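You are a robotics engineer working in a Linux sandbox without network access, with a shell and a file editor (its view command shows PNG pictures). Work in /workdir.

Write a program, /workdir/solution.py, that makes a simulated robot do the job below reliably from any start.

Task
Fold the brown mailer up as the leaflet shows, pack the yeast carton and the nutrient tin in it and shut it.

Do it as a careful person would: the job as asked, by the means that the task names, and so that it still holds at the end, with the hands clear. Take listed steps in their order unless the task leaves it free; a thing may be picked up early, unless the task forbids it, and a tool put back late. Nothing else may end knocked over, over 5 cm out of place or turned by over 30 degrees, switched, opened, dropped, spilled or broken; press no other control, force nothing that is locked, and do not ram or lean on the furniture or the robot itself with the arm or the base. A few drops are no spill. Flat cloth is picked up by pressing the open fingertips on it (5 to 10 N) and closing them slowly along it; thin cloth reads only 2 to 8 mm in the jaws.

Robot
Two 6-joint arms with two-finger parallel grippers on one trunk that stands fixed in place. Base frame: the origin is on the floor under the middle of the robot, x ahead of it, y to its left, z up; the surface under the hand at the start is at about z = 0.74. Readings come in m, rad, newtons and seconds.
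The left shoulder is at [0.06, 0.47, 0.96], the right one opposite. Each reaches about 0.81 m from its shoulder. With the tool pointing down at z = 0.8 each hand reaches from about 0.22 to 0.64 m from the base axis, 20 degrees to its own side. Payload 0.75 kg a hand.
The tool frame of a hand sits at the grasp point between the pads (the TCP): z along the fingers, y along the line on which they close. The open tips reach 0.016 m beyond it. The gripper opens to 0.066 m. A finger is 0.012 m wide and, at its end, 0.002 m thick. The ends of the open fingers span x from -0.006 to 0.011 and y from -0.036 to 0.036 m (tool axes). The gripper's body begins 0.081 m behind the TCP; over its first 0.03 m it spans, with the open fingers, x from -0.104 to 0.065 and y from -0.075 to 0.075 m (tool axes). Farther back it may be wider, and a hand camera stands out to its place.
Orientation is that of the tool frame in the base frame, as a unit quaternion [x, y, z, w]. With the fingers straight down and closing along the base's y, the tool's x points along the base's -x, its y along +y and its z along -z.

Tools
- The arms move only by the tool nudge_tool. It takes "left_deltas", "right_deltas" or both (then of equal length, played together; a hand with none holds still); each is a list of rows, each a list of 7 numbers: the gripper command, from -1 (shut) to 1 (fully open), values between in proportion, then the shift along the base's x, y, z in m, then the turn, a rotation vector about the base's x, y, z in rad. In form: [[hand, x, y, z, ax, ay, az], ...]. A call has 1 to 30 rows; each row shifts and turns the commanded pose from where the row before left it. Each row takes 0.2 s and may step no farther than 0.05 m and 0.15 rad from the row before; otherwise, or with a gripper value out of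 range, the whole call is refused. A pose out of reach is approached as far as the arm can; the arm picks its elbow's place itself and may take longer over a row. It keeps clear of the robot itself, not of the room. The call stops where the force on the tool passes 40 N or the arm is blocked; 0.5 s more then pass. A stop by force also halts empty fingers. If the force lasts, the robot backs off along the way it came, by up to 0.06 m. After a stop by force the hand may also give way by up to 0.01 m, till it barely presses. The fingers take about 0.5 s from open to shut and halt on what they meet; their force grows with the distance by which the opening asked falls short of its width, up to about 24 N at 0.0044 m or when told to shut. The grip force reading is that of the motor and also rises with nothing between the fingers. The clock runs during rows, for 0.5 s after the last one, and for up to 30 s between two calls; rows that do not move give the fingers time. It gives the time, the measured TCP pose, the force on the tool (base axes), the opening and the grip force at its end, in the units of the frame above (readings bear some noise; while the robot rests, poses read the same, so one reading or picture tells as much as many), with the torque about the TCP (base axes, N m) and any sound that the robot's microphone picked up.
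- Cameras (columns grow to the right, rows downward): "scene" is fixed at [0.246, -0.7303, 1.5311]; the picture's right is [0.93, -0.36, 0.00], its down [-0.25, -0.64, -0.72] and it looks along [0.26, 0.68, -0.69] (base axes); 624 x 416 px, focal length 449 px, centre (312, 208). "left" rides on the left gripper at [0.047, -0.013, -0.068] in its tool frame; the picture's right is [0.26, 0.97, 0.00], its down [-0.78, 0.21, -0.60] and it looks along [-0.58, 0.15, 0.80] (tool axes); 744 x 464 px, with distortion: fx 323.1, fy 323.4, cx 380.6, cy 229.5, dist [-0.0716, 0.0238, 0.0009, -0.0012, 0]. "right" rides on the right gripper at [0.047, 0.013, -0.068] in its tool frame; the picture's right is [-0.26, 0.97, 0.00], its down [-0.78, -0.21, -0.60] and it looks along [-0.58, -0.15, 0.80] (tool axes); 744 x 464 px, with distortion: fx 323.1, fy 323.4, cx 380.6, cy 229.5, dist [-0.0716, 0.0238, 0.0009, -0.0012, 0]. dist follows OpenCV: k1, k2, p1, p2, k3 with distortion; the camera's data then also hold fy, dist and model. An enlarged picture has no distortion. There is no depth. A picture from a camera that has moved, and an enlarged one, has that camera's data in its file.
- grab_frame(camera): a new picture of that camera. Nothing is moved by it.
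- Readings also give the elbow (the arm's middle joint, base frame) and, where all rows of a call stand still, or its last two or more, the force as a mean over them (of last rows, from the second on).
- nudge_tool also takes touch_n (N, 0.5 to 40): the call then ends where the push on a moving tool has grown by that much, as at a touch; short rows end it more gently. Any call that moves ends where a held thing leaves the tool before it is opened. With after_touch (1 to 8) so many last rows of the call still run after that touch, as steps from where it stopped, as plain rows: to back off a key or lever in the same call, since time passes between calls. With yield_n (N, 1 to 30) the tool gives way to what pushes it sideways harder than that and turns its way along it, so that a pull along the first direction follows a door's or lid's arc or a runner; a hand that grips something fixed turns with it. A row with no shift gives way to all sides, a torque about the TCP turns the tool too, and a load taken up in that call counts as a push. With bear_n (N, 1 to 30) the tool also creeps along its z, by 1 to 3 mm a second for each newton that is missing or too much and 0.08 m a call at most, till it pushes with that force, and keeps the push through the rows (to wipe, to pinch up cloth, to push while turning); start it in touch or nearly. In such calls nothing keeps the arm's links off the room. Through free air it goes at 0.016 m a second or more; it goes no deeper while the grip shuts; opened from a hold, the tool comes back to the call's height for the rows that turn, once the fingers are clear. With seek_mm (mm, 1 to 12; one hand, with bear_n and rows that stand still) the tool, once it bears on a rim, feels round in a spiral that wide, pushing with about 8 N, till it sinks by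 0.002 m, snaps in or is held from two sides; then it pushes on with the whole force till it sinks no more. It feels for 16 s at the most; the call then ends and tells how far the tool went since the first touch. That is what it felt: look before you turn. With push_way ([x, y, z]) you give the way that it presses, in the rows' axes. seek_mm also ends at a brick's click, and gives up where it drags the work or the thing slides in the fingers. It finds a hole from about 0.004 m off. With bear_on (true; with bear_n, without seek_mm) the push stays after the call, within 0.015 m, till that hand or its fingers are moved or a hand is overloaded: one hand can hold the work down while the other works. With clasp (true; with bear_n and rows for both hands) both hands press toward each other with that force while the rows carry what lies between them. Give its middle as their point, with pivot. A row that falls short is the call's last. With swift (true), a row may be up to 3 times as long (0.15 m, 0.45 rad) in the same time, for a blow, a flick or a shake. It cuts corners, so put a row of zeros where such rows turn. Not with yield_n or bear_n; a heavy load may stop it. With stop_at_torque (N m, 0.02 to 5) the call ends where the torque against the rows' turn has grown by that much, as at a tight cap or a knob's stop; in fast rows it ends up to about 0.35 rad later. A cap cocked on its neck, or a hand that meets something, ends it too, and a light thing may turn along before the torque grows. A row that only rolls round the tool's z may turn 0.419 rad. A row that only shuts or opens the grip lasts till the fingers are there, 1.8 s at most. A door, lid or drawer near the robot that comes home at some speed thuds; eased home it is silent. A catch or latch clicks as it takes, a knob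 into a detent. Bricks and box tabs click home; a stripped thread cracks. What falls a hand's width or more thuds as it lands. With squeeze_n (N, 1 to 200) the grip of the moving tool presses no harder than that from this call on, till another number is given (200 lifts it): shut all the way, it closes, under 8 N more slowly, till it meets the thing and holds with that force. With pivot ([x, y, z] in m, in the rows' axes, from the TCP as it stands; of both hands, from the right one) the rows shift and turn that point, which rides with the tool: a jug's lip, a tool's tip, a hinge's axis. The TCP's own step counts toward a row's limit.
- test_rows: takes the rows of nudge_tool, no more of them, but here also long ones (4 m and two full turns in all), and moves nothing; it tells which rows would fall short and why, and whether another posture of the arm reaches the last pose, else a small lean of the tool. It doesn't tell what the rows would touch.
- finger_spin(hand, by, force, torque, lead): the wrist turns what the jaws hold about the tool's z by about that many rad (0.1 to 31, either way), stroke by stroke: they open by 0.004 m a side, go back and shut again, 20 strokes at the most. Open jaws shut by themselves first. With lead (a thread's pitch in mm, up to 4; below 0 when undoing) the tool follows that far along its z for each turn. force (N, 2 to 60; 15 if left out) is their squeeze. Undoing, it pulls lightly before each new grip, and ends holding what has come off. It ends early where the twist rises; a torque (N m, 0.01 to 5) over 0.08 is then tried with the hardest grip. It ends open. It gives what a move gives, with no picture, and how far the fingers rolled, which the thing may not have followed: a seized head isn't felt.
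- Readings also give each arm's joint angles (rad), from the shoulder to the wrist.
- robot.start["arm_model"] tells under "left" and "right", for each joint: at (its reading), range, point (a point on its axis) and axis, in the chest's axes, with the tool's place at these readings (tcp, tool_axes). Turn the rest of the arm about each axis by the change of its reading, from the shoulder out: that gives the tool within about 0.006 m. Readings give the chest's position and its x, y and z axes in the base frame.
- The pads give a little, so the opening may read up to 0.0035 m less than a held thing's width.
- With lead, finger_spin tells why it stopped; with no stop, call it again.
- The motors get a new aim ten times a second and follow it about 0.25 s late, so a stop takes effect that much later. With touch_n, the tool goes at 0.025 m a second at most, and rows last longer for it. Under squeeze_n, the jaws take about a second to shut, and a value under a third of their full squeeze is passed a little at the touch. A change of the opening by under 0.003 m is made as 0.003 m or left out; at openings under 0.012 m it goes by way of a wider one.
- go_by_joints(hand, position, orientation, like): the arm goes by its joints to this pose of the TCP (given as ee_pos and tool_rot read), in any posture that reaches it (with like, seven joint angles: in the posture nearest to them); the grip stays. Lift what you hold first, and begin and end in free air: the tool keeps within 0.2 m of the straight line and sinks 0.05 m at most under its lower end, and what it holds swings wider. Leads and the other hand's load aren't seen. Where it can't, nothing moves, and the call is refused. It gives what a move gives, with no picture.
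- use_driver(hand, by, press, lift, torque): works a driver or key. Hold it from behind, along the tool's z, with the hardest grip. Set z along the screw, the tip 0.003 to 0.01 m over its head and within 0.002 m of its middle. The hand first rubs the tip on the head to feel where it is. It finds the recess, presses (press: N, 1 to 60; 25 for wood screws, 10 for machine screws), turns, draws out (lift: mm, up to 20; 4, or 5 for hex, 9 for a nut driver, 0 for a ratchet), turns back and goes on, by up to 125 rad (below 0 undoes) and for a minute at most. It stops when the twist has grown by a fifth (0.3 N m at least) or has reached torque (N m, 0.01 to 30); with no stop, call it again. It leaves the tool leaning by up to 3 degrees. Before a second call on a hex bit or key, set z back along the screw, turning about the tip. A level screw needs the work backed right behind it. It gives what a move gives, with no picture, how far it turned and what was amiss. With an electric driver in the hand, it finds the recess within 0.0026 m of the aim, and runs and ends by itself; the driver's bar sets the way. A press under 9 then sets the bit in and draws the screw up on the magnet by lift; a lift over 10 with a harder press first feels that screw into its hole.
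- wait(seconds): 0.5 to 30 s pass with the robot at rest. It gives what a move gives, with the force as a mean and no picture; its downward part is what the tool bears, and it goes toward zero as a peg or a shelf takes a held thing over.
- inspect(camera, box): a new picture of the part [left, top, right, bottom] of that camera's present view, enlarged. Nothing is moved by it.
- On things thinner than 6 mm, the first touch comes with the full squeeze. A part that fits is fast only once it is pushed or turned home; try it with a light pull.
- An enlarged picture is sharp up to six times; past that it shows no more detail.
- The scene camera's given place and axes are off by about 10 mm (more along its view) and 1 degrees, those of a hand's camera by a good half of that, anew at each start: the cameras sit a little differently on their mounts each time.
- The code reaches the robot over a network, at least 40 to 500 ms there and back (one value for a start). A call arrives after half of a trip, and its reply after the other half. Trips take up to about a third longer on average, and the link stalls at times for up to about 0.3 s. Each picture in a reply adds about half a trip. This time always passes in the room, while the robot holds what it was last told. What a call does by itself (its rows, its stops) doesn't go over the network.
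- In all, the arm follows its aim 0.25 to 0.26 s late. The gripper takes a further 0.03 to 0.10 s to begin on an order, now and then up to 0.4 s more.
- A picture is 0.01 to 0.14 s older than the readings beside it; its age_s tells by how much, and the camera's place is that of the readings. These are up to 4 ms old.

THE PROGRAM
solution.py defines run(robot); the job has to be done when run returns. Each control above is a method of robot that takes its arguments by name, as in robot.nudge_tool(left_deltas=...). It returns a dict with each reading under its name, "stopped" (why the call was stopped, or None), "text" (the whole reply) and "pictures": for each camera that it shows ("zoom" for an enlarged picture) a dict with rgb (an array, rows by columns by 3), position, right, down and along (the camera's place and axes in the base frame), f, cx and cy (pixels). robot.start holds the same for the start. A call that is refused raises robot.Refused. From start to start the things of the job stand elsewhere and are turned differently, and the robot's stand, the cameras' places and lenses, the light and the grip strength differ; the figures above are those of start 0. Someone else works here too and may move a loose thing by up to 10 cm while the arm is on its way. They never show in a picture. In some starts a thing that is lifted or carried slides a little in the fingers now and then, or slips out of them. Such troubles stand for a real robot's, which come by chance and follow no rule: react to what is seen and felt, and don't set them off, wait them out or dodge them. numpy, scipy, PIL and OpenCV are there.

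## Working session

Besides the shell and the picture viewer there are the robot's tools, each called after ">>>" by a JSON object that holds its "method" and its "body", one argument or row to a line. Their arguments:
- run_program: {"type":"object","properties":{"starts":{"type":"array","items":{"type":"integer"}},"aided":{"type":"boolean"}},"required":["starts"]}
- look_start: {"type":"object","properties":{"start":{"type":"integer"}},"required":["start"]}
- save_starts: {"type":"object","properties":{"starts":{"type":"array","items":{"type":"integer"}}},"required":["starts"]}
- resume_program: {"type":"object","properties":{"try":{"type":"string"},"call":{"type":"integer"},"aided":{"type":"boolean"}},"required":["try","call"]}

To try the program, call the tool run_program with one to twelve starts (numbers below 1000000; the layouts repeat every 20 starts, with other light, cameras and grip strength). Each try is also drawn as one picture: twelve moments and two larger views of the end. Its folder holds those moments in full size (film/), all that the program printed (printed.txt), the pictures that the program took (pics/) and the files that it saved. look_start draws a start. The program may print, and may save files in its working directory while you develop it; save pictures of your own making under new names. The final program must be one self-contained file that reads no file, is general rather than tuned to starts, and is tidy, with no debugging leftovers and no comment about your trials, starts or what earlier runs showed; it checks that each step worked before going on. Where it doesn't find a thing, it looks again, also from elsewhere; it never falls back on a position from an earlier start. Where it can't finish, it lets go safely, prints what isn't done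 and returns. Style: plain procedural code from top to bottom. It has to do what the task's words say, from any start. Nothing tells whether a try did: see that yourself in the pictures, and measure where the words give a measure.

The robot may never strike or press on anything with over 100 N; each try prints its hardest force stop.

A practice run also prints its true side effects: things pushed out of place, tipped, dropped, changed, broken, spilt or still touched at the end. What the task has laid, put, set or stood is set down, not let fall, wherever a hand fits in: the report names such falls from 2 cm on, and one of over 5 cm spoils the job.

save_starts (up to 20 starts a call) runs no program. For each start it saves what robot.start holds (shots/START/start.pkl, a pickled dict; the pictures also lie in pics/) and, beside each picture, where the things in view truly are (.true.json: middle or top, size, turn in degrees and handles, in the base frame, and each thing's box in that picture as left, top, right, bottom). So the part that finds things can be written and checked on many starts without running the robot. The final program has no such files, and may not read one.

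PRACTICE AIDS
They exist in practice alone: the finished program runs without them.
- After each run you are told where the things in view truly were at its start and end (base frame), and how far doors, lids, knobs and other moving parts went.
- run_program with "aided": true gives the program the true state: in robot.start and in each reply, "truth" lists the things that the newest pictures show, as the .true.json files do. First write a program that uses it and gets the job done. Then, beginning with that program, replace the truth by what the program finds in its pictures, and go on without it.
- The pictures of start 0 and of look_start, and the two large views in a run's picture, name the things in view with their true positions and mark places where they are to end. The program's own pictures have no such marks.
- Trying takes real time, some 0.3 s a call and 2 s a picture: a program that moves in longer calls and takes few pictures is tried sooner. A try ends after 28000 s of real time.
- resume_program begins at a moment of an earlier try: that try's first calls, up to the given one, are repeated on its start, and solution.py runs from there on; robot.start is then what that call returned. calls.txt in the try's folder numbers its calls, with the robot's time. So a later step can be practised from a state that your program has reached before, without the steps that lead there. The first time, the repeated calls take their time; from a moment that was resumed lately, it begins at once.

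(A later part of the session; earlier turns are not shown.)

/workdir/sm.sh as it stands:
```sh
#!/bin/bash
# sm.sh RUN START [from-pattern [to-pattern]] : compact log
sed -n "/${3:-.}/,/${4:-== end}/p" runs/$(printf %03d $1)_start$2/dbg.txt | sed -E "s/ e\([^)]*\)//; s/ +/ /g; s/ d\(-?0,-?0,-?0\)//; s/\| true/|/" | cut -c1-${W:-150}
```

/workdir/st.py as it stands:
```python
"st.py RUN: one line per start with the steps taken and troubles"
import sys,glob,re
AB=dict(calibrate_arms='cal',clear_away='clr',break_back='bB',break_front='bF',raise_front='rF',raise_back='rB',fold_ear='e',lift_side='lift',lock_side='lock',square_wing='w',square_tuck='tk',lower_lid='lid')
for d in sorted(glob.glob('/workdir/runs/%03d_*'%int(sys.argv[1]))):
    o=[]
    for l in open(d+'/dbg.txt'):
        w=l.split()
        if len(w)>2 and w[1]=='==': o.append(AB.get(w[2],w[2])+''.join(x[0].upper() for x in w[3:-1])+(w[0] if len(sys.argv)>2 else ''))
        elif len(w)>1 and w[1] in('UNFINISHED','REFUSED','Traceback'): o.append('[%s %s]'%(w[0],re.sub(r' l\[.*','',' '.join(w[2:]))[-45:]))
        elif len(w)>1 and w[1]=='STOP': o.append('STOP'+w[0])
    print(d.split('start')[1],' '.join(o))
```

>>> {"method": "run_program", "body": {
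  "starts": [22,23,24,26,36,25,28,29],
  "aided": true
}}

```text
start 22: the program ran to its end; ended at 1014 s after 538 calls; force stops 4, the hardest at 40 N; side effects: none; picture: runs/057_start22/film.png
truly, at the start (base frame, m): brown mailer middle [0.333, -0.048, 0.741], turned -52.0 degrees; yeast carton middle [0.574, 0.275, 0.749], turned -111.0 degrees; brown mailer inside top [0.336, -0.046, 0.743], turned -52.0 degrees; nutrient tin middle [0.332, -0.323, 0.749], turned 21.0 degrees; brown mailer right outer wall middle [0.409, -0.146, 0.741], turned to 0.0 degrees (shut 90.0, open 0.0); brown mailer right wall top middle [0.429, -0.173, 0.741], turned to 0.0 degrees (shut 90.0, open 0.0); brown mailer right front ear middle [0.333, -0.196, 0.741], turned to -0.0 degrees (shut 90.0, open 0.0); brown mailer right inner wall middle [0.45, -0.199, 0.741], turned to 0.0 degrees (shut 90.0, open 0.0); brown mailer right back ear middle [0.476, -0.086, 0.741], turned to 0.0 degrees (shut 90.0, open 0.0); brown mailer front wall middle [0.26, -0.104, 0.741], turned to 0.0 degrees (shut 90.0, open 0.0); brown mailer back wall middle [0.406, 0.008, 0.741], turned to -0.0 degrees (shut 90.0, open 0.0); brown mailer right lid wing middle [0.542, -0.019, 0.741], turned to 0.0 degrees (shut 90.0, open 0.0); brown mailer left outer wall middle [0.257, 0.05, 0.741], turned to 0.0 degrees (shut 90.0, open 0.0); brown mailer left wall top middle [0.236, 0.077, 0.741], turned to 0.0 degrees (shut 90.0, open 0.0); brown mailer left back ear middle [0.333, 0.1, 0.741], turned to 0.0 degrees (shut 90.0, open 0.0); brown mailer left inner wall middle [0.216, 0.103, 0.741], turned to 0.0 degrees (shut 90.0, open 0.0)
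truly, at the end (base frame, m): brown mailer middle [0.356, 0.06, 0.741], turned -86.0 degrees; yeast carton middle [0.366, 0.458, 0.749], turned 91.0 degrees; brown mailer inside top [0.36, 0.06, 0.743], turned -86.0 degrees; nutrient tin middle [0.332, -0.323, 0.749], turned 21.0 degrees; brown mailer left inner wall middle [0.345, 0.22, 0.812], turned to 9.9 degrees (shut 90.0, open 0.0); brown mailer left lid wing middle [0.433, 0.17, 0.861], turned to -1.3 degrees (shut 90.0, open 0.0); brown mailer right lid wing middle [0.447, -0.039, 0.861], turned to -0.1 degrees (shut 90.0, open 0.0); brown mailer left wall top middle [0.346, 0.201, 0.785], turned to 1.5 degrees (shut 90.0, open 0.0); brown mailer tuck flap middle [0.452, 0.067, 0.946], turned to -0.3 degrees (shut 90.0, open 0.0); brown mailer left outer wall middle [0.348, 0.176, 0.762], turned to 42.6 degrees (shut 90.0, open 0.0); brown mailer right front ear middle [0.326, -0.036, 0.773], turned to 82.0 degrees (shut 90.0, open 0.0); brown mailer left front ear middle [0.313, 0.149, 0.773], turned to 86.0 degrees (shut 90.0, open 0.0); brown mailer left back ear middle [0.391, 0.155, 0.776], turned to 84.6 degrees (shut 90.0, open 0.0); brown mailer right inner wall middle [0.369, -0.131, 0.743], turned to 0.2 degrees (shut 90.0, open 0.0); brown mailer right wall top middle [0.366, -0.097, 0.742], turned to 0.5 degrees (shut 90.0, open 0.0); brown mailer right back ear middle [0.403, -0.03, 0.776], turned to 82.9 degrees (shut 90.0, open 0.0)
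truly, parts that move: brown mailer right outer wall turns from 90 (shut) to 0 (open) degrees: 0 at the start, -0.1 to 4.5 on the way, 0.7 at the end; brown mailer right wall top turns from 90 (shut) to 0 (open) degrees: 0 at the start, -0.2 to 0.6 on the way, 0.5 at the end; brown mailer right front ear turns from 90 (shut) to 0 (open) degrees: -0 at the start, -26.2 to 148.4 on the way, 82 at the end; brown mailer right inner wall turns from 90 (shut) to 0 (open) degrees: 0 at the start, 0 to 0.2 on the way, 0.2 at the end; brown mailer right back ear turns from 90 (shut) to 0 (open) degrees: 0 at the start, -6.4 to 147.2 on the way, 82.9 at the end; brown mailer front wall turns from 90 (shut) to 0 (open) degrees: 0 at the start, 0 to 147.6 on the way, 85.6 at the end; brown mailer back wall turns from 90 (shut) to 0 (open) degrees: -0 at the start, -0 to 92.2 on the way, 92.2 at the end; brown mailer right lid wing turns from 90 (shut) to 0 (open) degrees: 0 at the start, -0.1 to 0 on the way, -0.1 at the end
Not done: folding the mailer, packing the yeast carton, packing the nutrient tin, shutting the lid (the left inner panel would not stay folded).

start 23: the program ran to its end; ended at 1055 s after 573 calls; force stops 2, the hardest at 40 N; side effects: none; picture: runs/057_start23/film.png
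truly, at the start (base frame, m): brown mailer middle [0.274, 0.115, 0.741], turned -101.0 degrees; yeast carton middle [0.348, 0.427, 0.749], turned 105.0 degrees; brown mailer inside top [0.278, 0.114, 0.743], turned -101.0 degrees; nutrient tin middle [0.296, -0.227, 0.749], turned -146.0 degrees; brown mailer right outer wall middle [0.251, -0.007, 0.741], turned to 0.0 degrees (shut 90.0, open 0.0); brown mailer right back ear middle [0.341, -0.018, 0.741], turned to 0.0 degrees (shut 90.0, open 0.0); brown mailer right wall top middle [0.244, -0.04, 0.741], turned to 0.0 degrees (shut 90.0, open 0.0); brown mailer right inner wall middle [0.238, -0.073, 0.741], turned to 0.0 degrees (shut 90.0, open 0.0); brown mailer back wall middle [0.365, 0.097, 0.741], turned to -0.0 degrees (shut 90.0, open 0.0); brown mailer right lid wing middle [0.434, -0.023, 0.741], turned to 0.0 degrees (shut 90.0, open 0.0); brown mailer lid middle [0.453, 0.08, 0.741], turned to -0.0 degrees (shut 90.0, open 0.0); brown mailer left back ear middle [0.386, 0.213, 0.741], turned to 0.0 degrees (shut 90.0, open 0.0); brown mailer left outer wall middle [0.298, 0.237, 0.741], turned to 0.0 degrees (shut 90.0, open 0.0); brown mailer left front ear middle [0.207, 0.247, 0.741], turned to -0.0 degrees (shut 90.0, open 0.0); brown mailer left lid wing middle [0.474, 0.182, 0.741], turned to 0.0 degrees (shut 90.0, open 0.0); brown mailer tuck flap middle [0.538, 0.063, 0.741], turned to -0.0 degrees (shut 90.0, open 0.0)
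truly, at the end (base frame, m): brown mailer middle [0.349, 0.082, 0.741], turned -99.0 degrees; yeast carton middle [0.372, 0.453, 0.749], turned -91.0 degrees; brown mailer inside top [0.353, 0.081, 0.743], turned -99.0 degrees; nutrient tin middle [0.314, -0.335, 0.749], turned -147.0 degrees; brown mailer right lid wing middle [0.421, -0.035, 0.86], turned to -0.0 degrees (shut 90.0, open 0.0); brown mailer left lid wing middle [0.453, 0.172, 0.86], turned to -1.2 degrees (shut 90.0, open 0.0); brown mailer left inner wall middle [0.37, 0.219, 0.782], turned to 87.2 degrees (shut 90.0, open 0.0); brown mailer tuck flap middle [0.457, 0.065, 0.944], turned to -1.1 degrees (shut 90.0, open 0.0); brown mailer left wall top middle [0.373, 0.236, 0.757], turned to 29.9 degrees (shut 90.0, open 0.0); brown mailer left front ear middle [0.328, 0.178, 0.772], turned to 85.3 degrees (shut 90.0, open 0.0); brown mailer right back ear middle [0.376, -0.024, 0.776], turned to 66.9 degrees (shut 90.0, open 0.0); brown mailer right inner wall middle [0.32, -0.107, 0.742], turned to 0.1 degrees (shut 90.0, open 0.0); brown mailer right front ear middle [0.299, -0.005, 0.772], turned to 82.2 degrees (shut 90.0, open 0.0); brown mailer right wall top middle [0.325, -0.074, 0.742], turned to 0.3 degrees (shut 90.0, open 0.0); brown mailer left back ear middle [0.404, 0.169, 0.776], turned to 80.0 degrees (shut 90.0, open 0.0); brown mailer left outer wall middle [0.368, 0.204, 0.748], turned to 12.5 degrees (shut 90.0, open 0.0)
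truly, parts that move: brown mailer right outer wall turns from 90 (shut) to 0 (open) degrees: 0 at the start, -0.5 to 3.7 on the way, 0.3 at the end; brown mailer right back ear turns from 90 (shut) to 0 (open) degrees: 0 at the start, -5.3 to 145.7 on the way, 66.9 at the end; brown mailer right wall top turns from 90 (shut) to 0 (open) degrees: 0 at the start, -0.3 to 0.5 on the way, 0.3 at the end; brown mailer right inner wall turns from 90 (shut) to 0 (open) degrees: 0 at the start, 0 to 0.3 on the way, 0.1 at the end; brown mailer back wall turns from 90 (shut) to 0 (open) degrees: -0 at the start, -0 to 92.2 on the way, 77.4 at the end; brown mailer right lid wing turns from 90 (shut) to 0 (open) degrees: 0 at the start, 0 to 0 on the way, -0 at the end; brown mailer lid turns from 90 (shut) to 0 (open) degrees: -0 at the start, -1.6 to 14.1 on the way, -0.8 at the end; brown mailer left back ear turns from 90 (shut) to 0 (open) degrees: 0 at the start, -0.8 to 147.1 on the way, 80 at the end
Not done: folding the mailer, packing the yeast carton, packing the nutrient tin, shutting the lid (the left inner panel would not stay folded).

start 24: the program ran to its end; ended at 1054 s after 566 calls; force stops 0; side effects: none; picture: runs/057_start24/film.png
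truly, at the start (base frame, m): brown mailer middle [0.342, 0.004, 0.741], turned -65.0 degrees; yeast carton middle [0.374, 0.361, 0.749], turned -29.0 degrees; brown mailer inside top [0.346, 0.006, 0.743], turned -65.0 degrees; nutrient tin middle [0.36, -0.313, 0.749], turned 98.0 degrees; brown mailer right front ear middle [0.308, -0.141, 0.741], turned to -0.0 degrees (shut 90.0, open 0.0); brown mailer right outer wall middle [0.394, -0.109, 0.741], turned to 0.0 degrees (shut 90.0, open 0.0); brown mailer right wall top middle [0.408, -0.14, 0.741], turned to 0.0 degrees (shut 90.0, open 0.0); brown mailer right inner wall middle [0.422, -0.17, 0.741], turned to 0.0 degrees (shut 90.0, open 0.0); brown mailer front wall middle [0.259, -0.034, 0.741], turned to 0.0 degrees (shut 90.0, open 0.0); brown mailer right back ear middle [0.473, -0.065, 0.741], turned to 0.0 degrees (shut 90.0, open 0.0); brown mailer left wall top middle [0.276, 0.147, 0.741], turned to 0.0 degrees (shut 90.0, open 0.0); brown mailer left outer wall middle [0.29, 0.117, 0.741], turned to 0.0 degrees (shut 90.0, open 0.0); brown mailer left inner wall middle [0.262, 0.178, 0.741], turned to 0.0 degrees (shut 90.0, open 0.0); brown mailer left front ear middle [0.21, 0.073, 0.741], turned to -0.0 degrees (shut 90.0, open 0.0); brown mailer back wall middle [0.426, 0.042, 0.741], turned to -0.0 degrees (shut 90.0, open 0.0); brown mailer left back ear middle [0.375, 0.148, 0.741], turned to 0.0 degrees (shut 90.0, open 0.0)
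truly, at the end (base frame, m): brown mailer middle [0.356, 0.092, 0.741], turned -97.0 degrees; yeast carton middle [0.374, 0.46, 0.749], turned -91.0 degrees; brown mailer inside top [0.359, 0.091, 0.743], turned -97.0 degrees; nutrient tin middle [0.36, -0.313, 0.749], turned 98.0 degrees; brown mailer right lid wing middle [0.429, -0.023, 0.861], turned to 0.0 degrees (shut 90.0, open 0.0); brown mailer left lid wing middle [0.455, 0.184, 0.861], turned to 1.3 degrees (shut 90.0, open 0.0); brown mailer left wall top middle [0.372, 0.223, 0.791], turned to 50.8 degrees (shut 90.0, open 0.0); brown mailer left inner wall middle [0.369, 0.194, 0.803], turned to 62.4 degrees (shut 90.0, open 0.0); brown mailer tuck flap middle [0.461, 0.078, 0.944], turned to -0.2 degrees (shut 90.0, open 0.0); brown mailer right back ear middle [0.385, -0.014, 0.775], turned to 66.9 degrees (shut 90.0, open 0.0); brown mailer left front ear middle [0.331, 0.187, 0.773], turned to 87.0 degrees (shut 90.0, open 0.0); brown mailer right inner wall middle [0.331, -0.098, 0.742], turned to 0.1 degrees (shut 90.0, open 0.0); brown mailer left outer wall middle [0.37, 0.204, 0.765], turned to 49.2 degrees (shut 90.0, open 0.0); brown mailer right front ear middle [0.308, 0.004, 0.773], turned to 84.6 degrees (shut 90.0, open 0.0); brown mailer right wall top middle [0.336, -0.065, 0.742], turned to 0.4 degrees (shut 90.0, open 0.0); brown mailer left back ear middle [0.408, 0.179, 0.776], turned to 83.4 degrees (shut 90.0, open 0.0)
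truly, parts that move: brown mailer right front ear turns from 90 (shut) to 0 (open) degrees: -0 at the start, -25.4 to 149.2 on the way, 84.6 at the end; brown mailer right outer wall turns from 90 (shut) to 0 (open) degrees: 0 at the start, -0.4 to 4.4 on the way, 0 at the end; brown mailer right wall top turns from 90 (shut) to 0 (open) degrees: 0 at the start, -0.2 to 0.6 on the way, 0.4 at the end; brown mailer right inner wall turns from 90 (shut) to 0 (open) degrees: 0 at the start, 0 to 0.3 on the way, 0.1 at the end; brown mailer front wall turns from 90 (shut) to 0 (open) degrees: 0 at the start, 0 to 147.3 on the way, 86 at the end; brown mailer right back ear turns from 90 (shut) to 0 (open) degrees: 0 at the start, -6 to 144.9 on the way, 66.9 at the end; brown mailer left wall top turns from 90 (shut) to 0 (open) degrees: 0 at the start, 0 to 98.6 on the way, 50.8 at the end; brown mailer left outer wall turns from 90 (shut) to 0 (open) degrees: 0 at the start, -0.1 to 90.4 on the way, 49.2 at the end
Not done: folding the mailer, packing the yeast carton, packing the nutrient tin, shutting the lid (the left inner panel would not stay folded).

start 26: the program ran to its end; ended at 820 s after 437 calls; force stops 1, the hardest at 40 N; side effects: none; picture: runs/057_start26/film.png
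truly, at the start (base frame, m): brown mailer middle [0.327, -0.086, 0.741], turned -90.0 degrees; yeast carton middle [0.403, 0.198, 0.749], turned 10.0 degrees; brown mailer inside top [0.331, -0.086, 0.743], turned -90.0 degrees; nutrient tin middle [0.498, -0.334, 0.749], turned -38.0 degrees; brown mailer left outer wall middle [0.326, 0.038, 0.741], turned to 0.0 degrees (shut 90.0, open 0.0); brown mailer left wall top middle [0.326, 0.072, 0.741], turned to 0.0 degrees (shut 90.0, open 0.0); brown mailer left front ear middle [0.235, 0.031, 0.741], turned to -0.0 degrees (shut 90.0, open 0.0); brown mailer left inner wall middle [0.326, 0.105, 0.741], turned to 0.0 degrees (shut 90.0, open 0.0); brown mailer left back ear middle [0.417, 0.032, 0.741], turned to 0.0 degrees (shut 90.0, open 0.0); brown mailer front wall middle [0.235, -0.087, 0.741], turned to 0.0 degrees (shut 90.0, open 0.0); brown mailer right inner wall middle [0.328, -0.277, 0.741], turned to 0.0 degrees (shut 90.0, open 0.0); brown mailer right wall top middle [0.327, -0.244, 0.741], turned to 0.0 degrees (shut 90.0, open 0.0); brown mailer right back ear middle [0.418, -0.203, 0.741], turned to 0.0 degrees (shut 90.0, open 0.0); brown mailer right outer wall middle [0.327, -0.21, 0.741], turned to 0.0 degrees (shut 90.0, open 0.0); brown mailer back wall middle [0.419, -0.086, 0.741], turned to -0.0 degrees (shut 90.0, open 0.0); brown mailer right lid wing middle [0.511, -0.19, 0.741], turned to 0.0 degrees (shut 90.0, open 0.0)
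truly, at the end (base frame, m): brown mailer middle [0.363, 0.105, 0.8], turned -98.0 degrees; yeast carton middle [0.367, 0.46, 0.749], turned -90.0 degrees; nutrient tin middle [0.498, -0.334, 0.749], turned -38.0 degrees; brown mailer right front ear middle [0.368, 0.011, 0.845], turned to 85.1 degrees (shut 90.0, open 0.0); brown mailer right inner wall middle [0.339, -0.085, 0.801], turned to 1.1 degrees (shut 90.0, open 0.0); brown mailer left front ear middle [0.393, 0.193, 0.845], turned to 86.2 degrees (shut 90.0, open 0.0); brown mailer right wall top middle [0.342, -0.052, 0.8], turned to 1.0 degrees (shut 90.0, open 0.0); brown mailer left inner wall middle [0.446, 0.258, 0.821], turned to 14.4 degrees (shut 90.0, open 0.0); brown mailer left wall top middle [0.417, 0.245, 0.812], turned to 11.4 degrees (shut 90.0, open 0.0); brown mailer right outer wall middle [0.346, -0.018, 0.8], turned to 0.7 degrees (shut 90.0, open 0.0); brown mailer left outer wall middle [0.395, 0.22, 0.806], turned to 34.7 degrees (shut 90.0, open 0.0); brown mailer front wall middle [0.37, 0.104, 0.87], turned to 85.2 degrees (shut 90.0, open 0.0); brown mailer right back ear middle [0.398, -0.002, 0.767], turned to 66.5 degrees (shut 90.0, open 0.0); brown mailer left back ear middle [0.424, 0.191, 0.769], turned to 81.9 degrees (shut 90.0, open 0.0); brown mailer right lid wing middle [0.489, -0.018, 0.742], turned to -0.0 degrees (shut 90.0, open 0.0); brown mailer left lid wing middle [0.518, 0.189, 0.742], turned to 0.5 degrees (shut 90.0, open 0.0)
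truly, parts that move: brown mailer left outer wall turns from 90 (shut) to 0 (open) degrees: 0 at the start, -0.1 to 73.4 on the way, 34.7 at the end; brown mailer left wall top turns from 90 (shut) to 0 (open) degrees: 0 at the start, 0 to 29.3 on the way, 11.4 at the end; brown mailer left front ear turns from 90 (shut) to 0 (open) degrees: -0 at the start, -22.7 to 149.3 on the way, 86.2 at the end; brown mailer left inner wall turns from 90 (shut) to 0 (open) degrees: 0 at the start, 0 to 34.6 on the way, 14.4 at the end; brown mailer left back ear turns from 90 (shut) to 0 (open) degrees: 0 at the start, -0.8 to 142.5 on the way, 81.9 at the end; brown mailer front wall turns from 90 (shut) to 0 (open) degrees: 0 at the start, 0 to 146.3 on the way, 85.2 at the end; brown mailer right inner wall turns from 90 (shut) to 0 (open) degrees: 0 at the start, 0 to 1.1 on the way, 1.1 at the end; brown mailer right wall top turns from 90 (shut) to 0 (open) degrees: 0 at the start, -0.2 to 1.6 on the way, 1 at the end
Not done: folding the mailer, packing the yeast carton, packing the nutrient tin, shutting the lid (the mailer does not look as it should).

start 36: the program ran to its end; ended at 1506 s after 782 calls; force stops 0; side effects: none; picture: runs/057_start36/film.png
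truly, at the start (base frame, m): brown mailer middle [0.328, -0.085, 0.741], turned -74.0 degrees; yeast carton middle [0.287, 0.336, 0.749], turned -42.0 degrees; brown mailer inside top [0.332, -0.083, 0.743], turned -74.0 degrees; nutrient tin middle [0.215, -0.342, 0.749], turned -116.0 degrees; brown mailer right outer wall middle [0.361, -0.204, 0.741], turned to 0.0 degrees (shut 90.0, open 0.0); brown mailer right wall top middle [0.37, -0.237, 0.741], turned to 0.0 degrees (shut 90.0, open 0.0); brown mailer right inner wall middle [0.379, -0.269, 0.741], turned to 0.0 degrees (shut 90.0, open 0.0); brown mailer right back ear middle [0.447, -0.173, 0.741], turned to 0.0 degrees (shut 90.0, open 0.0); brown mailer right front ear middle [0.272, -0.222, 0.741], turned to -0.0 degrees (shut 90.0, open 0.0); brown mailer back wall middle [0.417, -0.06, 0.741], turned to -0.0 degrees (shut 90.0, open 0.0); brown mailer front wall middle [0.239, -0.109, 0.741], turned to 0.0 degrees (shut 90.0, open 0.0); brown mailer left wall top middle [0.285, 0.068, 0.741], turned to 0.0 degrees (shut 90.0, open 0.0); brown mailer left inner wall middle [0.276, 0.1, 0.741], turned to 0.0 degrees (shut 90.0, open 0.0); brown mailer left outer wall middle [0.295, 0.035, 0.741], turned to 0.0 degrees (shut 90.0, open 0.0); brown mailer right lid wing middle [0.533, -0.136, 0.741], turned to 0.0 degrees (shut 90.0, open 0.0); brown mailer left front ear middle [0.209, 0.004, 0.741], turned to -0.0 degrees (shut 90.0, open 0.0)
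truly, at the end (base frame, m): brown mailer left wall top middle [0.356, 0.179, 0.802], turned to 93.9 degrees (shut 90.0, open 0.0); brown mailer right wall top middle [0.349, -0.002, 0.802], turned to 94.8 degrees (shut 90.0, open 0.0); brown mailer left outer wall middle [0.356, 0.182, 0.772], turned to 89.6 degrees (shut 90.0, open 0.0); brown mailer left lid wing middle [0.356, 0.171, 0.778], turned to 89.6 degrees (shut 90.0, open 0.0); brown mailer right outer wall middle [0.349, -0.005, 0.772], turned to 89.6 degrees (shut 90.0, open 0.0); brown mailer left inner wall middle [0.356, 0.175, 0.772], turned to 85.4 degrees (shut 90.0, open 0.0); brown mailer right lid wing middle [0.35, 0.008, 0.778], turned to 94.4 degrees (shut 90.0, open 0.0); brown mailer right inner wall middle [0.349, 0.002, 0.772], turned to 85.1 degrees (shut 90.0, open 0.0); brown mailer lid middle [0.353, 0.089, 0.8], turned to 91.1 degrees (shut 90.0, open 0.0); brown mailer front wall middle [0.291, 0.091, 0.772], turned to 89.3 degrees (shut 90.0, open 0.0); brown mailer tuck flap middle [0.294, 0.091, 0.771], turned to 88.5 degrees (shut 90.0, open 0.0); brown mailer back wall middle [0.413, 0.086, 0.772], turned to 91.1 degrees (shut 90.0, open 0.0)
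truly, parts that move: brown mailer right outer wall turns from 90 (shut) to 0 (open) degrees: 0 at the start, -0.4 to 90.4 on the way, 89.6 at the end; brown mailer right wall top turns from 90 (shut) to 0 (open) degrees: 0 at the start, -0.2 to 99 on the way, 94.8 at the end; brown mailer right inner wall turns from 90 (shut) to 0 (open) degrees: 0 at the start, 0 to 104.8 on the way, 85.1 at the end; brown mailer right back ear turns from 90 (shut) to 0 (open) degrees: 0 at the start, -4.9 to 145.6 on the way, 89.6 at the end; brown mailer right front ear turns from 90 (shut) to 0 (open) degrees: -0 at the start, -23.9 to 146.9 on the way, 89.5 at the end; brown mailer back wall turns from 90 (shut) to 0 (open) degrees: -0 at the start, -0 to 92.2 on the way, 91.1 at the end; brown mailer front wall turns from 90 (shut) to 0 (open) degrees: 0 at the start, 0 to 146.7 on the way, 89.3 at the end; brown mailer left wall top turns from 90 (shut) to 0 (open) degrees: 0 at the start, 0 to 98.7 on the way, 93.9 at the end
The mailer is folded, packed and shut.

start 25: the program ran to its end; ended at 1460 s after 691 calls; force stops 1, the hardest at 40 N; side effects: none; picture: runs/057_start25/film.png
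truly, at the start (base frame, m): brown mailer middle [0.332, 0.095, 0.741], turned -88.0 degrees; yeast carton middle [0.532, 0.331, 0.749], turned -99.0 degrees; brown mailer inside top [0.336, 0.095, 0.743], turned -88.0 degrees; nutrient tin middle [0.427, -0.234, 0.749], turned 111.0 degrees; brown mailer right inner wall middle [0.338, -0.096, 0.741], turned to 0.0 degrees (shut 90.0, open 0.0); brown mailer right wall top middle [0.337, -0.063, 0.741], turned to 0.0 degrees (shut 90.0, open 0.0); brown mailer right back ear middle [0.426, -0.02, 0.741], turned to 0.0 degrees (shut 90.0, open 0.0); brown mailer right outer wall middle [0.336, -0.029, 0.741], turned to 0.0 degrees (shut 90.0, open 0.0); brown mailer left outer wall middle [0.329, 0.219, 0.741], turned to 0.0 degrees (shut 90.0, open 0.0); brown mailer left wall top middle [0.328, 0.253, 0.741], turned to 0.0 degrees (shut 90.0, open 0.0); brown mailer left back ear middle [0.42, 0.214, 0.741], turned to 0.0 degrees (shut 90.0, open 0.0); brown mailer left inner wall middle [0.327, 0.286, 0.741], turned to 0.0 degrees (shut 90.0, open 0.0); brown mailer right lid wing middle [0.519, -0.005, 0.741], turned to 0.0 degrees (shut 90.0, open 0.0); brown mailer left front ear middle [0.239, 0.21, 0.741], turned to -0.0 degrees (shut 90.0, open 0.0); brown mailer right front ear middle [0.245, -0.025, 0.741], turned to -0.0 degrees (shut 90.0, open 0.0); brown mailer back wall middle [0.425, 0.097, 0.741], turned to -0.0 degrees (shut 90.0, open 0.0)
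truly, at the end (base frame, m): brown mailer middle [0.379, 0.122, 0.741], turned -89.0 degrees; yeast carton middle [0.363, 0.455, 0.749], turned 90.0 degrees; brown mailer inside top [0.383, 0.122, 0.743], turned -89.0 degrees; nutrient tin middle [0.311, -0.332, 0.749], turned 51.0 degrees; brown mailer left lid wing middle [0.46, 0.228, 0.862], turned to 1.5 degrees (shut 90.0, open 0.0); brown mailer right lid wing middle [0.463, 0.018, 0.862], turned to -0.1 degrees (shut 90.0, open 0.0); brown mailer left inner wall middle [0.377, 0.313, 0.742], turned to -0.0 degrees (shut 90.0, open 0.0); brown mailer left wall top middle [0.377, 0.28, 0.742], turned to 0.2 degrees (shut 90.0, open 0.0); brown mailer tuck flap middle [0.474, 0.123, 0.946], turned to -0.1 degrees (shut 90.0, open 0.0); brown mailer left back ear middle [0.446, 0.24, 0.77], turned to -0.9 degrees (shut 90.0, open 0.0); brown mailer left front ear middle [0.288, 0.239, 0.751], turned to 0.0 degrees (shut 90.0, open 0.0); brown mailer left outer wall middle [0.378, 0.246, 0.742], turned to 0.0 degrees (shut 90.0, open 0.0); brown mailer right inner wall middle [0.381, -0.069, 0.741], turned to 0.2 degrees (shut 90.0, open 0.0); brown mailer right wall top middle [0.381, -0.036, 0.742], turned to -0.2 degrees (shut 90.0, open 0.0); brown mailer right back ear middle [0.448, 0.006, 0.77], turned to -0.9 degrees (shut 90.0, open 0.0); brown mailer lid middle [0.462, 0.123, 0.861], turned to 3.8 degrees (shut 90.0, open 0.0)
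truly, parts that move: brown mailer right inner wall turns from 90 (shut) to 0 (open) degrees: 0 at the start, 0 to 0.2 on the way, 0.2 at the end; brown mailer right wall top turns from 90 (shut) to 0 (open) degrees: 0 at the start, -0.2 to 0.1 on the way, -0.2 at the end; brown mailer right back ear turns from 90 (shut) to 0 (open) degrees: 0 at the start, -0.9 to 0 on the way, -0.9 at the end; brown mailer right outer wall turns from 90 (shut) to 0 (open) degrees: 0 at the start, -0.3 to 0.1 on the way, 0 at the end; brown mailer left outer wall turns from 90 (shut) to 0 (open) degrees: 0 at the start, 0 to 0.1 on the way, 0 at the end; brown mailer left wall top turns from 90 (shut) to 0 (open) degrees: 0 at the start, 0 to 0.2 on the way, 0.2 at the end; brown mailer left back ear turns from 90 (shut) to 0 (open) degrees: 0 at the start, -4.6 to 0 on the way, -0.9 at the end; brown mailer left inner wall turns from 90 (shut) to 0 (open) degrees: 0 at the start, 0 to 0 on the way, -0 at the end
Not done: folding the mailer, packing the yeast carton, packing the nutrient tin, shutting the lid (the left back ear panel would not stay folded).

start 28: the program ran to its end; ended at 975 s after 509 calls; force stops 0; side effects: none; picture: runs/057_start28/film.png
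truly, at the start (base frame, m): brown mailer middle [0.305, -0.081, 0.741], turned -76.0 degrees; yeast carton middle [0.403, 0.32, 0.749], turned -151.0 degrees; brown mailer inside top [0.309, -0.08, 0.743], turned -76.0 degrees; nutrient tin middle [0.398, -0.376, 0.749], turned -137.0 degrees; brown mailer left back ear middle [0.364, 0.055, 0.741], turned to 0.0 degrees (shut 90.0, open 0.0); brown mailer left outer wall middle [0.274, 0.039, 0.741], turned to 0.0 degrees (shut 90.0, open 0.0); brown mailer left wall top middle [0.266, 0.072, 0.741], turned to 0.0 degrees (shut 90.0, open 0.0); brown mailer left inner wall middle [0.257, 0.104, 0.741], turned to 0.0 degrees (shut 90.0, open 0.0); brown mailer left lid wing middle [0.457, 0.066, 0.741], turned to 0.0 degrees (shut 90.0, open 0.0); brown mailer back wall middle [0.394, -0.059, 0.741], turned to -0.0 degrees (shut 90.0, open 0.0); brown mailer lid middle [0.482, -0.036, 0.741], turned to -0.0 degrees (shut 90.0, open 0.0); brown mailer right outer wall middle [0.336, -0.201, 0.741], turned to 0.0 degrees (shut 90.0, open 0.0); brown mailer right wall top middle [0.344, -0.234, 0.741], turned to 0.0 degrees (shut 90.0, open 0.0); brown mailer right front ear middle [0.246, -0.218, 0.741], turned to -0.0 degrees (shut 90.0, open 0.0); brown mailer front wall middle [0.216, -0.104, 0.741], turned to 0.0 degrees (shut 90.0, open 0.0); brown mailer right inner wall middle [0.352, -0.267, 0.741], turned to 0.0 degrees (shut 90.0, open 0.0)
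truly, at the end (base frame, m): brown mailer middle [0.363, 0.092, 0.741], turned -94.0 degrees; yeast carton middle [0.374, 0.456, 0.749], turned 90.0 degrees; brown mailer inside top [0.367, 0.092, 0.743], turned -94.0 degrees; nutrient tin middle [0.398, -0.376, 0.749], turned -137.0 degrees; brown mailer right lid wing middle [0.443, -0.018, 0.861], turned to -0.0 degrees (shut 90.0, open 0.0); brown mailer left lid wing middle [0.456, 0.19, 0.861], turned to 1.3 degrees (shut 90.0, open 0.0); brown mailer left wall top middle [0.372, 0.224, 0.791], turned to 51.7 degrees (shut 90.0, open 0.0); brown mailer left inner wall middle [0.37, 0.194, 0.803], turned to 62.4 degrees (shut 90.0, open 0.0); brown mailer left front ear middle [0.334, 0.186, 0.772], turned to 85.7 degrees (shut 90.0, open 0.0); brown mailer left outer wall middle [0.371, 0.205, 0.765], turned to 49.6 degrees (shut 90.0, open 0.0); brown mailer tuck flap middle [0.467, 0.085, 0.945], turned to 0.0 degrees (shut 90.0, open 0.0); brown mailer right front ear middle [0.319, -0.005, 0.772], turned to 68.3 degrees (shut 90.0, open 0.0); brown mailer right back ear middle [0.399, -0.01, 0.775], turned to 69.7 degrees (shut 90.0, open 0.0); brown mailer right inner wall middle [0.351, -0.099, 0.742], turned to 0.1 degrees (shut 90.0, open 0.0); brown mailer left back ear middle [0.41, 0.182, 0.776], turned to 83.8 degrees (shut 90.0, open 0.0); brown mailer right wall top middle [0.353, -0.066, 0.742], turned to 0.5 degrees (shut 90.0, open 0.0)
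truly, parts that move: brown mailer left back ear turns from 90 (shut) to 0 (open) degrees: 0 at the start, -0.7 to 145.1 on the way, 83.8 at the end; brown mailer left outer wall turns from 90 (shut) to 0 (open) degrees: 0 at the start, -0.1 to 90.4 on the way, 49.6 at the end; brown mailer left wall top turns from 90 (shut) to 0 (open) degrees: 0 at the start, 0 to 98.6 on the way, 51.7 at the end; brown mailer left inner wall turns from 90 (shut) to 0 (open) degrees: 0 at the start, -1.1 to 110.6 on the way, 62.4 at the end; brown mailer left lid wing turns from 90 (shut) to 0 (open) degrees: 0 at the start, 0 to 8.1 on the way, 1.3 at the end; brown mailer back wall turns from 90 (shut) to 0 (open) degrees: -0 at the start, -0 to 92.2 on the way, 92.2 at the end; brown mailer lid turns from 90 (shut) to 0 (open) degrees: -0 at the start, -1.2 to 14.7 on the way, -0.1 at the end; brown mailer right outer wall turns from 90 (shut) to 0 (open) degrees: 0 at the start, -0.3 to 1.5 on the way, 0.4 at the end
Not done: folding the mailer, packing the yeast carton, packing the nutrient tin, shutting the lid (the left inner panel would not stay folded).

start 29: the program ran to its end; ended at 1142 s after 551 calls; force stops 1, the hardest at 40 N; side effects: none; picture: runs/057_start29/film.png
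truly, at the start (base frame, m): brown mailer middle [0.287, 0.046, 0.741], turned -92.0 degrees; yeast carton middle [0.367, 0.333, 0.749], turned -162.0 degrees; brown mailer inside top [0.291, 0.045, 0.743], turned -92.0 degrees; nutrient tin middle [0.39, -0.392, 0.749], turned 67.0 degrees; brown mailer right back ear middle [0.374, -0.074, 0.741], turned to 0.0 degrees (shut 90.0, open 0.0); brown mailer right outer wall middle [0.283, -0.078, 0.741], turned to 0.0 degrees (shut 90.0, open 0.0); brown mailer right wall top middle [0.282, -0.112, 0.741], turned to 0.0 degrees (shut 90.0, open 0.0); brown mailer right inner wall middle [0.282, -0.146, 0.741], turned to 0.0 degrees (shut 90.0, open 0.0); brown mailer right lid wing middle [0.467, -0.064, 0.741], turned to 0.0 degrees (shut 90.0, open 0.0); brown mailer back wall middle [0.379, 0.043, 0.741], turned to -0.0 degrees (shut 90.0, open 0.0); brown mailer right front ear middle [0.193, -0.069, 0.741], turned to -0.0 degrees (shut 90.0, open 0.0); brown mailer lid middle [0.469, 0.041, 0.741], turned to -0.0 degrees (shut 90.0, open 0.0); brown mailer front wall middle [0.195, 0.048, 0.741], turned to 0.0 degrees (shut 90.0, open 0.0); brown mailer left outer wall middle [0.29, 0.17, 0.741], turned to 0.0 degrees (shut 90.0, open 0.0); brown mailer left front ear middle [0.199, 0.165, 0.741], turned to -0.0 degrees (shut 90.0, open 0.0); brown mailer tuck flap middle [0.556, 0.039, 0.741], turned to -0.0 degrees (shut 90.0, open 0.0)
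truly, at the end (base frame, m): brown mailer middle [0.355, 0.093, 0.741], turned -92.0 degrees; yeast carton middle [0.366, 0.456, 0.749], turned 90.0 degrees; brown mailer inside top [0.359, 0.093, 0.743], turned -92.0 degrees; nutrient tin middle [0.39, -0.392, 0.749], turned 67.0 degrees; brown mailer right lid wing middle [0.436, -0.015, 0.861], turned to -0.0 degrees (shut 90.0, open 0.0); brown mailer left lid wing middle [0.442, 0.195, 0.861], turned to 0.4 degrees (shut 90.0, open 0.0); brown mailer left inner wall middle [0.361, 0.279, 0.768], turned to 5.8 degrees (shut 90.0, open 0.0); brown mailer left wall top middle [0.36, 0.249, 0.754], turned to 9.1 degrees (shut 90.0, open 0.0); brown mailer left front ear middle [0.322, 0.186, 0.772], turned to 85.4 degrees (shut 90.0, open 0.0); brown mailer tuck flap middle [0.454, 0.089, 0.946], turned to -0.1 degrees (shut 90.0, open 0.0); brown mailer right front ear middle [0.316, 0.001, 0.772], turned to 84.0 degrees (shut 90.0, open 0.0); brown mailer right inner wall middle [0.348, -0.098, 0.742], turned to 0.1 degrees (shut 90.0, open 0.0); brown mailer right back ear middle [0.393, -0.006, 0.775], turned to 73.7 degrees (shut 90.0, open 0.0); brown mailer right wall top middle [0.349, -0.065, 0.742], turned to 0.4 degrees (shut 90.0, open 0.0); brown mailer left back ear middle [0.398, 0.184, 0.776], turned to 85.2 degrees (shut 90.0, open 0.0); brown mailer left outer wall middle [0.359, 0.216, 0.747], turned to 10.8 degrees (shut 90.0, open 0.0)
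truly, parts that move: brown mailer right back ear turns from 90 (shut) to 0 (open) degrees: 0 at the start, -5.5 to 147.4 on the way, 73.7 at the end; brown mailer right outer wall turns from 90 (shut) to 0 (open) degrees: 0 at the start, -0.7 to 4.2 on the way, 0.3 at the end; brown mailer right wall top turns from 90 (shut) to 0 (open) degrees: 0 at the start, -0.1 to 0.6 on the way, 0.4 at the end; brown mailer right inner wall turns from 90 (shut) to 0 (open) degrees: 0 at the start, 0 to 0.4 on the way, 0.1 at the end; brown mailer right lid wing turns from 90 (shut) to 0 (open) degrees: 0 at the start, 0 to 0 on the way, -0 at the end; brown mailer back wall turns from 90 (shut) to 0 (open) degrees: -0 at the start, -0 to 92.3 on the way, 78.3 at the end; brown mailer right front ear turns from 90 (shut) to 0 (open) degrees: -0 at the start, -29.2 to 148.7 on the way, 84 at the end; brown mailer lid turns from 90 (shut) to 0 (open) degrees: -0 at the start, -1.1 to 15.2 on the way, 1.9 at the end
Not done: folding the mailer, packing the yeast carton, packing the nutrient tin, shutting the lid (the left inner panel would not stay folded).
```

```bash
cd /workdir; python3 st.py 57 | sed 's/cal clrYC clrNT cal//'; for s in 24 28; do W=150 ./sm.sh 57 $s '== lock_side' | head -22; done
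```

```text
22  bB bB bF rF rB eLB eRB eRF eLF liftL lockL STOP#370 [#370 and was stopped on its way work:47 follow:198] lockL STOP#418 [#418 and was stopped on its way work:47 follow:198] lockL STOP#461 [#461 and was stopped on its way work:47 follow:198] lockL [#498 nd was stopped on its way move:204 follow:198] lockL STOP#522 [#522 and was stopped on its way work:47 follow:198] end
23  bB bB bF rF rB eLB eRB eRF eLF liftL lockL STOP#397 [#397 and was stopped on its way work:47 follow:198] lockL [#414 ler has been moved glance:94 check_unmoved:88] STOP#443 [#443 and was stopped on its way work:47 follow:198] lockL lockL [#518 nd was stopped on its way move:204 follow:198] lockL [#559 nd was stopped on its way move:204 follow:198] end
24  bB bB bF rF rB eLB eRB eRF eLF liftL lockL lockL [#448 nd was stopped on its way move:204 follow:198] lockL [#478 nd was stopped on its way move:204 follow:198] lockL [#516 and was stopped on its way work:47 follow:198] lockL [#552 nd was stopped on its way move:204 follow:198] end
25  bB bB STOP#136 [#136 and was stopped on its way work:47 follow:198] bB bF rF rB eLB [#244 ler has been moved glance:94 check_unmoved:88] [#252 ler has been moved glance:94 check_unmoved:88] [#260 ler has been moved glance:94 check_unmoved:88] [#268 ler has been moved glance:94 check_unmoved:88] [#276 ler has been moved glance:94 check_unmoved:88] [#284 ler has been moved glance:94 check_unmoved:88] [#292 ler has been moved glance:94 check_unmoved:88] [#300 ler has been moved glance:94 check_unmoved:88] [#306 ld not slide into reach fold_ear:71 bring:224] eLB [#314 ler has been moved glance:94 check_unmoved:88] [#322 ler has been moved glance:94 check_unmoved:88] [#330 ler has been moved glance:94 check_unmoved:88] [#338 ler has been moved glance:94 check_unmoved:88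] [#346 ler has been moved glance:94 check_unmoved:88] [#354 ler has been moved glance:94 check_unmoved:88] [#362 ler has been moved glance:94 check_unmoved:88] [#374 ler has been moved glance:94 check_unmoved:88] [#380 ld not slide into reach fold_ear:71 bring:224] eLB [#388 ler has been moved glance:94 check_unmoved:88] [#400 ler has been moved glance:94 check_unmoved:88] [#412 ler has been moved glance:94 check_unmoved:88] [#424 ler has been moved glance:94 check_unmoved:88] [#436 ler has been moved glance:94 check_unmoved:88] [#448 ler has been moved glance:94 check_unmoved:88] [#460 ler has been moved glance:94 check_unmoved:88] [#472 ler has been moved glance:94 check_unmoved:88] [#478 ld not slide into reach fold_ear:71 bring:224] eLB [#490 ler has been moved glance:94 check_unmoved:88] [#502 ler has been moved glance:94 check_unmoved:88] [#514 ler has been moved glance:94 check_unmoved:88] [#526 ler has been moved glance:94 check_unmoved:88] [#538 ler has been moved glance:94 check_unmoved:88] [#550 ler has been moved glance:94 check_unmoved:88] [#562 ler has been moved glance:94 check_unmoved:88] [#574 ler has been moved glance:94 check_unmoved:88] [#580 ld not slide into reach fold_ear:71 bring:224] eLB [#592 ler has been moved glance:94 check_unmoved:88] [#604 ler has been moved glance:94 check_unmoved:88] [#616 ler has been moved glance:94 check_unmoved:88] [#628 ler has been moved glance:94 check_unmoved:88] [#640 ler has been moved glance:94 check_unmoved:88] [#652 ler has been moved glance:94 check_unmoved:88] [#664 ler has been moved glance:94 check_unmoved:88] [#676 ler has been moved glance:94 check_unmoved:88] [#682 ld not slide into reach fold_ear:71 bring:224] end
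26  bB bB bF rF rB eLB eRB eRF eLF liftL [#361 de fell back flat lift_side:87 raise_side:317] liftL lockL STOP#418 [#418 and was stopped on its way work:47 follow:198] [#434  mailer does not look as it should examine:79] end
28  bB bB bF rF rB eLB eRB eRF eLF liftL lockL lockL [#410 and was stopped on its way work:47 follow:198] lockL [#446 :94 roll:354 arrive:224 settle:219 follow:198] lockL [#470 nd was stopped on its way move:204 follow:198] lockL [#495 nd was stopped on its way move:204 follow:198] end
29  bB bB bF rF rB eLB eRB eRF eLF liftL lockL STOP#357 [#357 and was stopped on its way work:47 follow:198] lockL [#434 d not slide into reach lock_side:92 bring:224] lockL lockL lockL end
36  bB bB bF rF rB eLB eRB eRF eLF liftL lockL [#394 ler has been moved glance:94 check_unmoved:88] lockL liftR lockR STOP#512 lockR packYC packNT wR wR wL tk lid STOP#776 end
#396 == lock_side left t=741
#399 glance F=86 n48/0.94 | @(354,93,0)
#411 EXAM F=86 B=70 Lid=-1 n677/0.84 | @(365,91,-1)
#411 MISS lfe=74(87) lbe=97(83)
#413 glance B=73 rbe=82 n112/0.60 | @(365,91,-1)
#417 hold_back:232 r[ 21 -102 35]g2/33 B=89 rbe=72 @(365,91,-2)
#419 glance B=90 n237/0.61 d(-1,-0,-1) | @(365,91,-2)
#423 roll:356 l[-18 79 17]g29/1 lfe=90 lbe=90 lo=90 lt=99 li=60 @(363,88,0)
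#432 roll:369 l[-41 171 149]g0/26 B=92 lfe=87 lo=51 lt=53 li=64 @(365,92,-3)
#437 EXAM lo=53 lt=41 F=85 B=83 Lid=-1 n445/0.57 | B=80 lbe=84 @(365,92,-3)
#437 MISS lfe=74(87) lbe=97(84) lt=41(52)
#437 == lock_side left t=826
#440 glance B=83 rbe=72 n117/0.60 | @(365,92,-3)
#445 hold_back:232 r[ 22 -102 33]g2/33 B=86 @(365,93,-3)
#447 glance B=91 n152/0.47 | B=91 lbe=88 @(365,93,-3)
#448 TXT left hand out of reach, approached as far as the arm can: row 19 (row 19: joint 6 at its end (1 is at the shoulder); short by 0.029 m and 0.0
#448 UNFINISHED a hand was stopped on its way move:204 follow:198 l[-19 127 107]g52/0 r[ 19 -103 30]g2/33
#448 WITHDRAW
#451 posts
#456 EXAM lo=51 lt=46 F=86 B=80 Lid=-2 n612/0.75 | B=79 lbe=83 rbe=68 @(354,90,-9)
#456 MISS lfe=74(87)
#456 == lock_side left t=858
#368 == lock_side left t=721
#370 glance B=68 rbe=82 n175/0.79 d(-0,1,0) | @(361,93,1)
#378 hold_back:232 r[ 22 -100 34]g2/34 B=89 rbe=74 @(360,94,1) tilt1
#380 glance B=89 n286/0.70 d(-1,-0,-1) | @(360,93,1)
#385 roll:356 l[-19 78 17]g28/1 lfe=90 lbe=90 lo=90 lt=99 li=60 @(358,90,2)
#394 roll:369 l[-40 171 150]g0/23 B=92 lfe=86 lo=51 lt=53 li=64 @(360,94,0)
#399 EXAM lo=52 lt=37 F=85 B=82 Lid=4 n484/0.59 | B=80 lbe=85 @(360,94,0)
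#399 MISS lfe=74(86) lt=37(52) rfe=74(85)
#399 == lock_side left t=786
#402 glance B=81 rbe=73 n149/0.67 d(-1,0,0) | @(360,94,0)
#406 hold_back:232 r[ 23 -100 35]g2/33 B=88 @(360,95,0) tilt1
#408 glance B=89 n190/0.56 | B=92 lbe=88 @(360,95,0)
#410 TXT left hand out of reach, approached as far as the arm can: row 1 (row 1: joint 6 at its end (1 is at the shoulder); short by 0.008 m and 0.017
#410 UNFINISHED a hand was stopped on its way work:47 follow:198 l[-15 127 80]g52/0 r[ 21 -100 31]g2/33
#410 WITHDRAW
#413 posts
#423 EXAM lo=51 lt=53 F=87 B=80 Lid=-1 n643/0.84 | B=79 lbe=84 rfe=78 rbe=67 @(346,90,-9)
#423 MISS lfe=74(86)
#423 == lock_side left t=824
#427 glance F=86 n33/1.00 | @(346,90,-9)
#435 EXAM F=87 B=78 Lid=0 n535/0.73 | @(367,93,0)
#435 MISS lfe=74(86)
```

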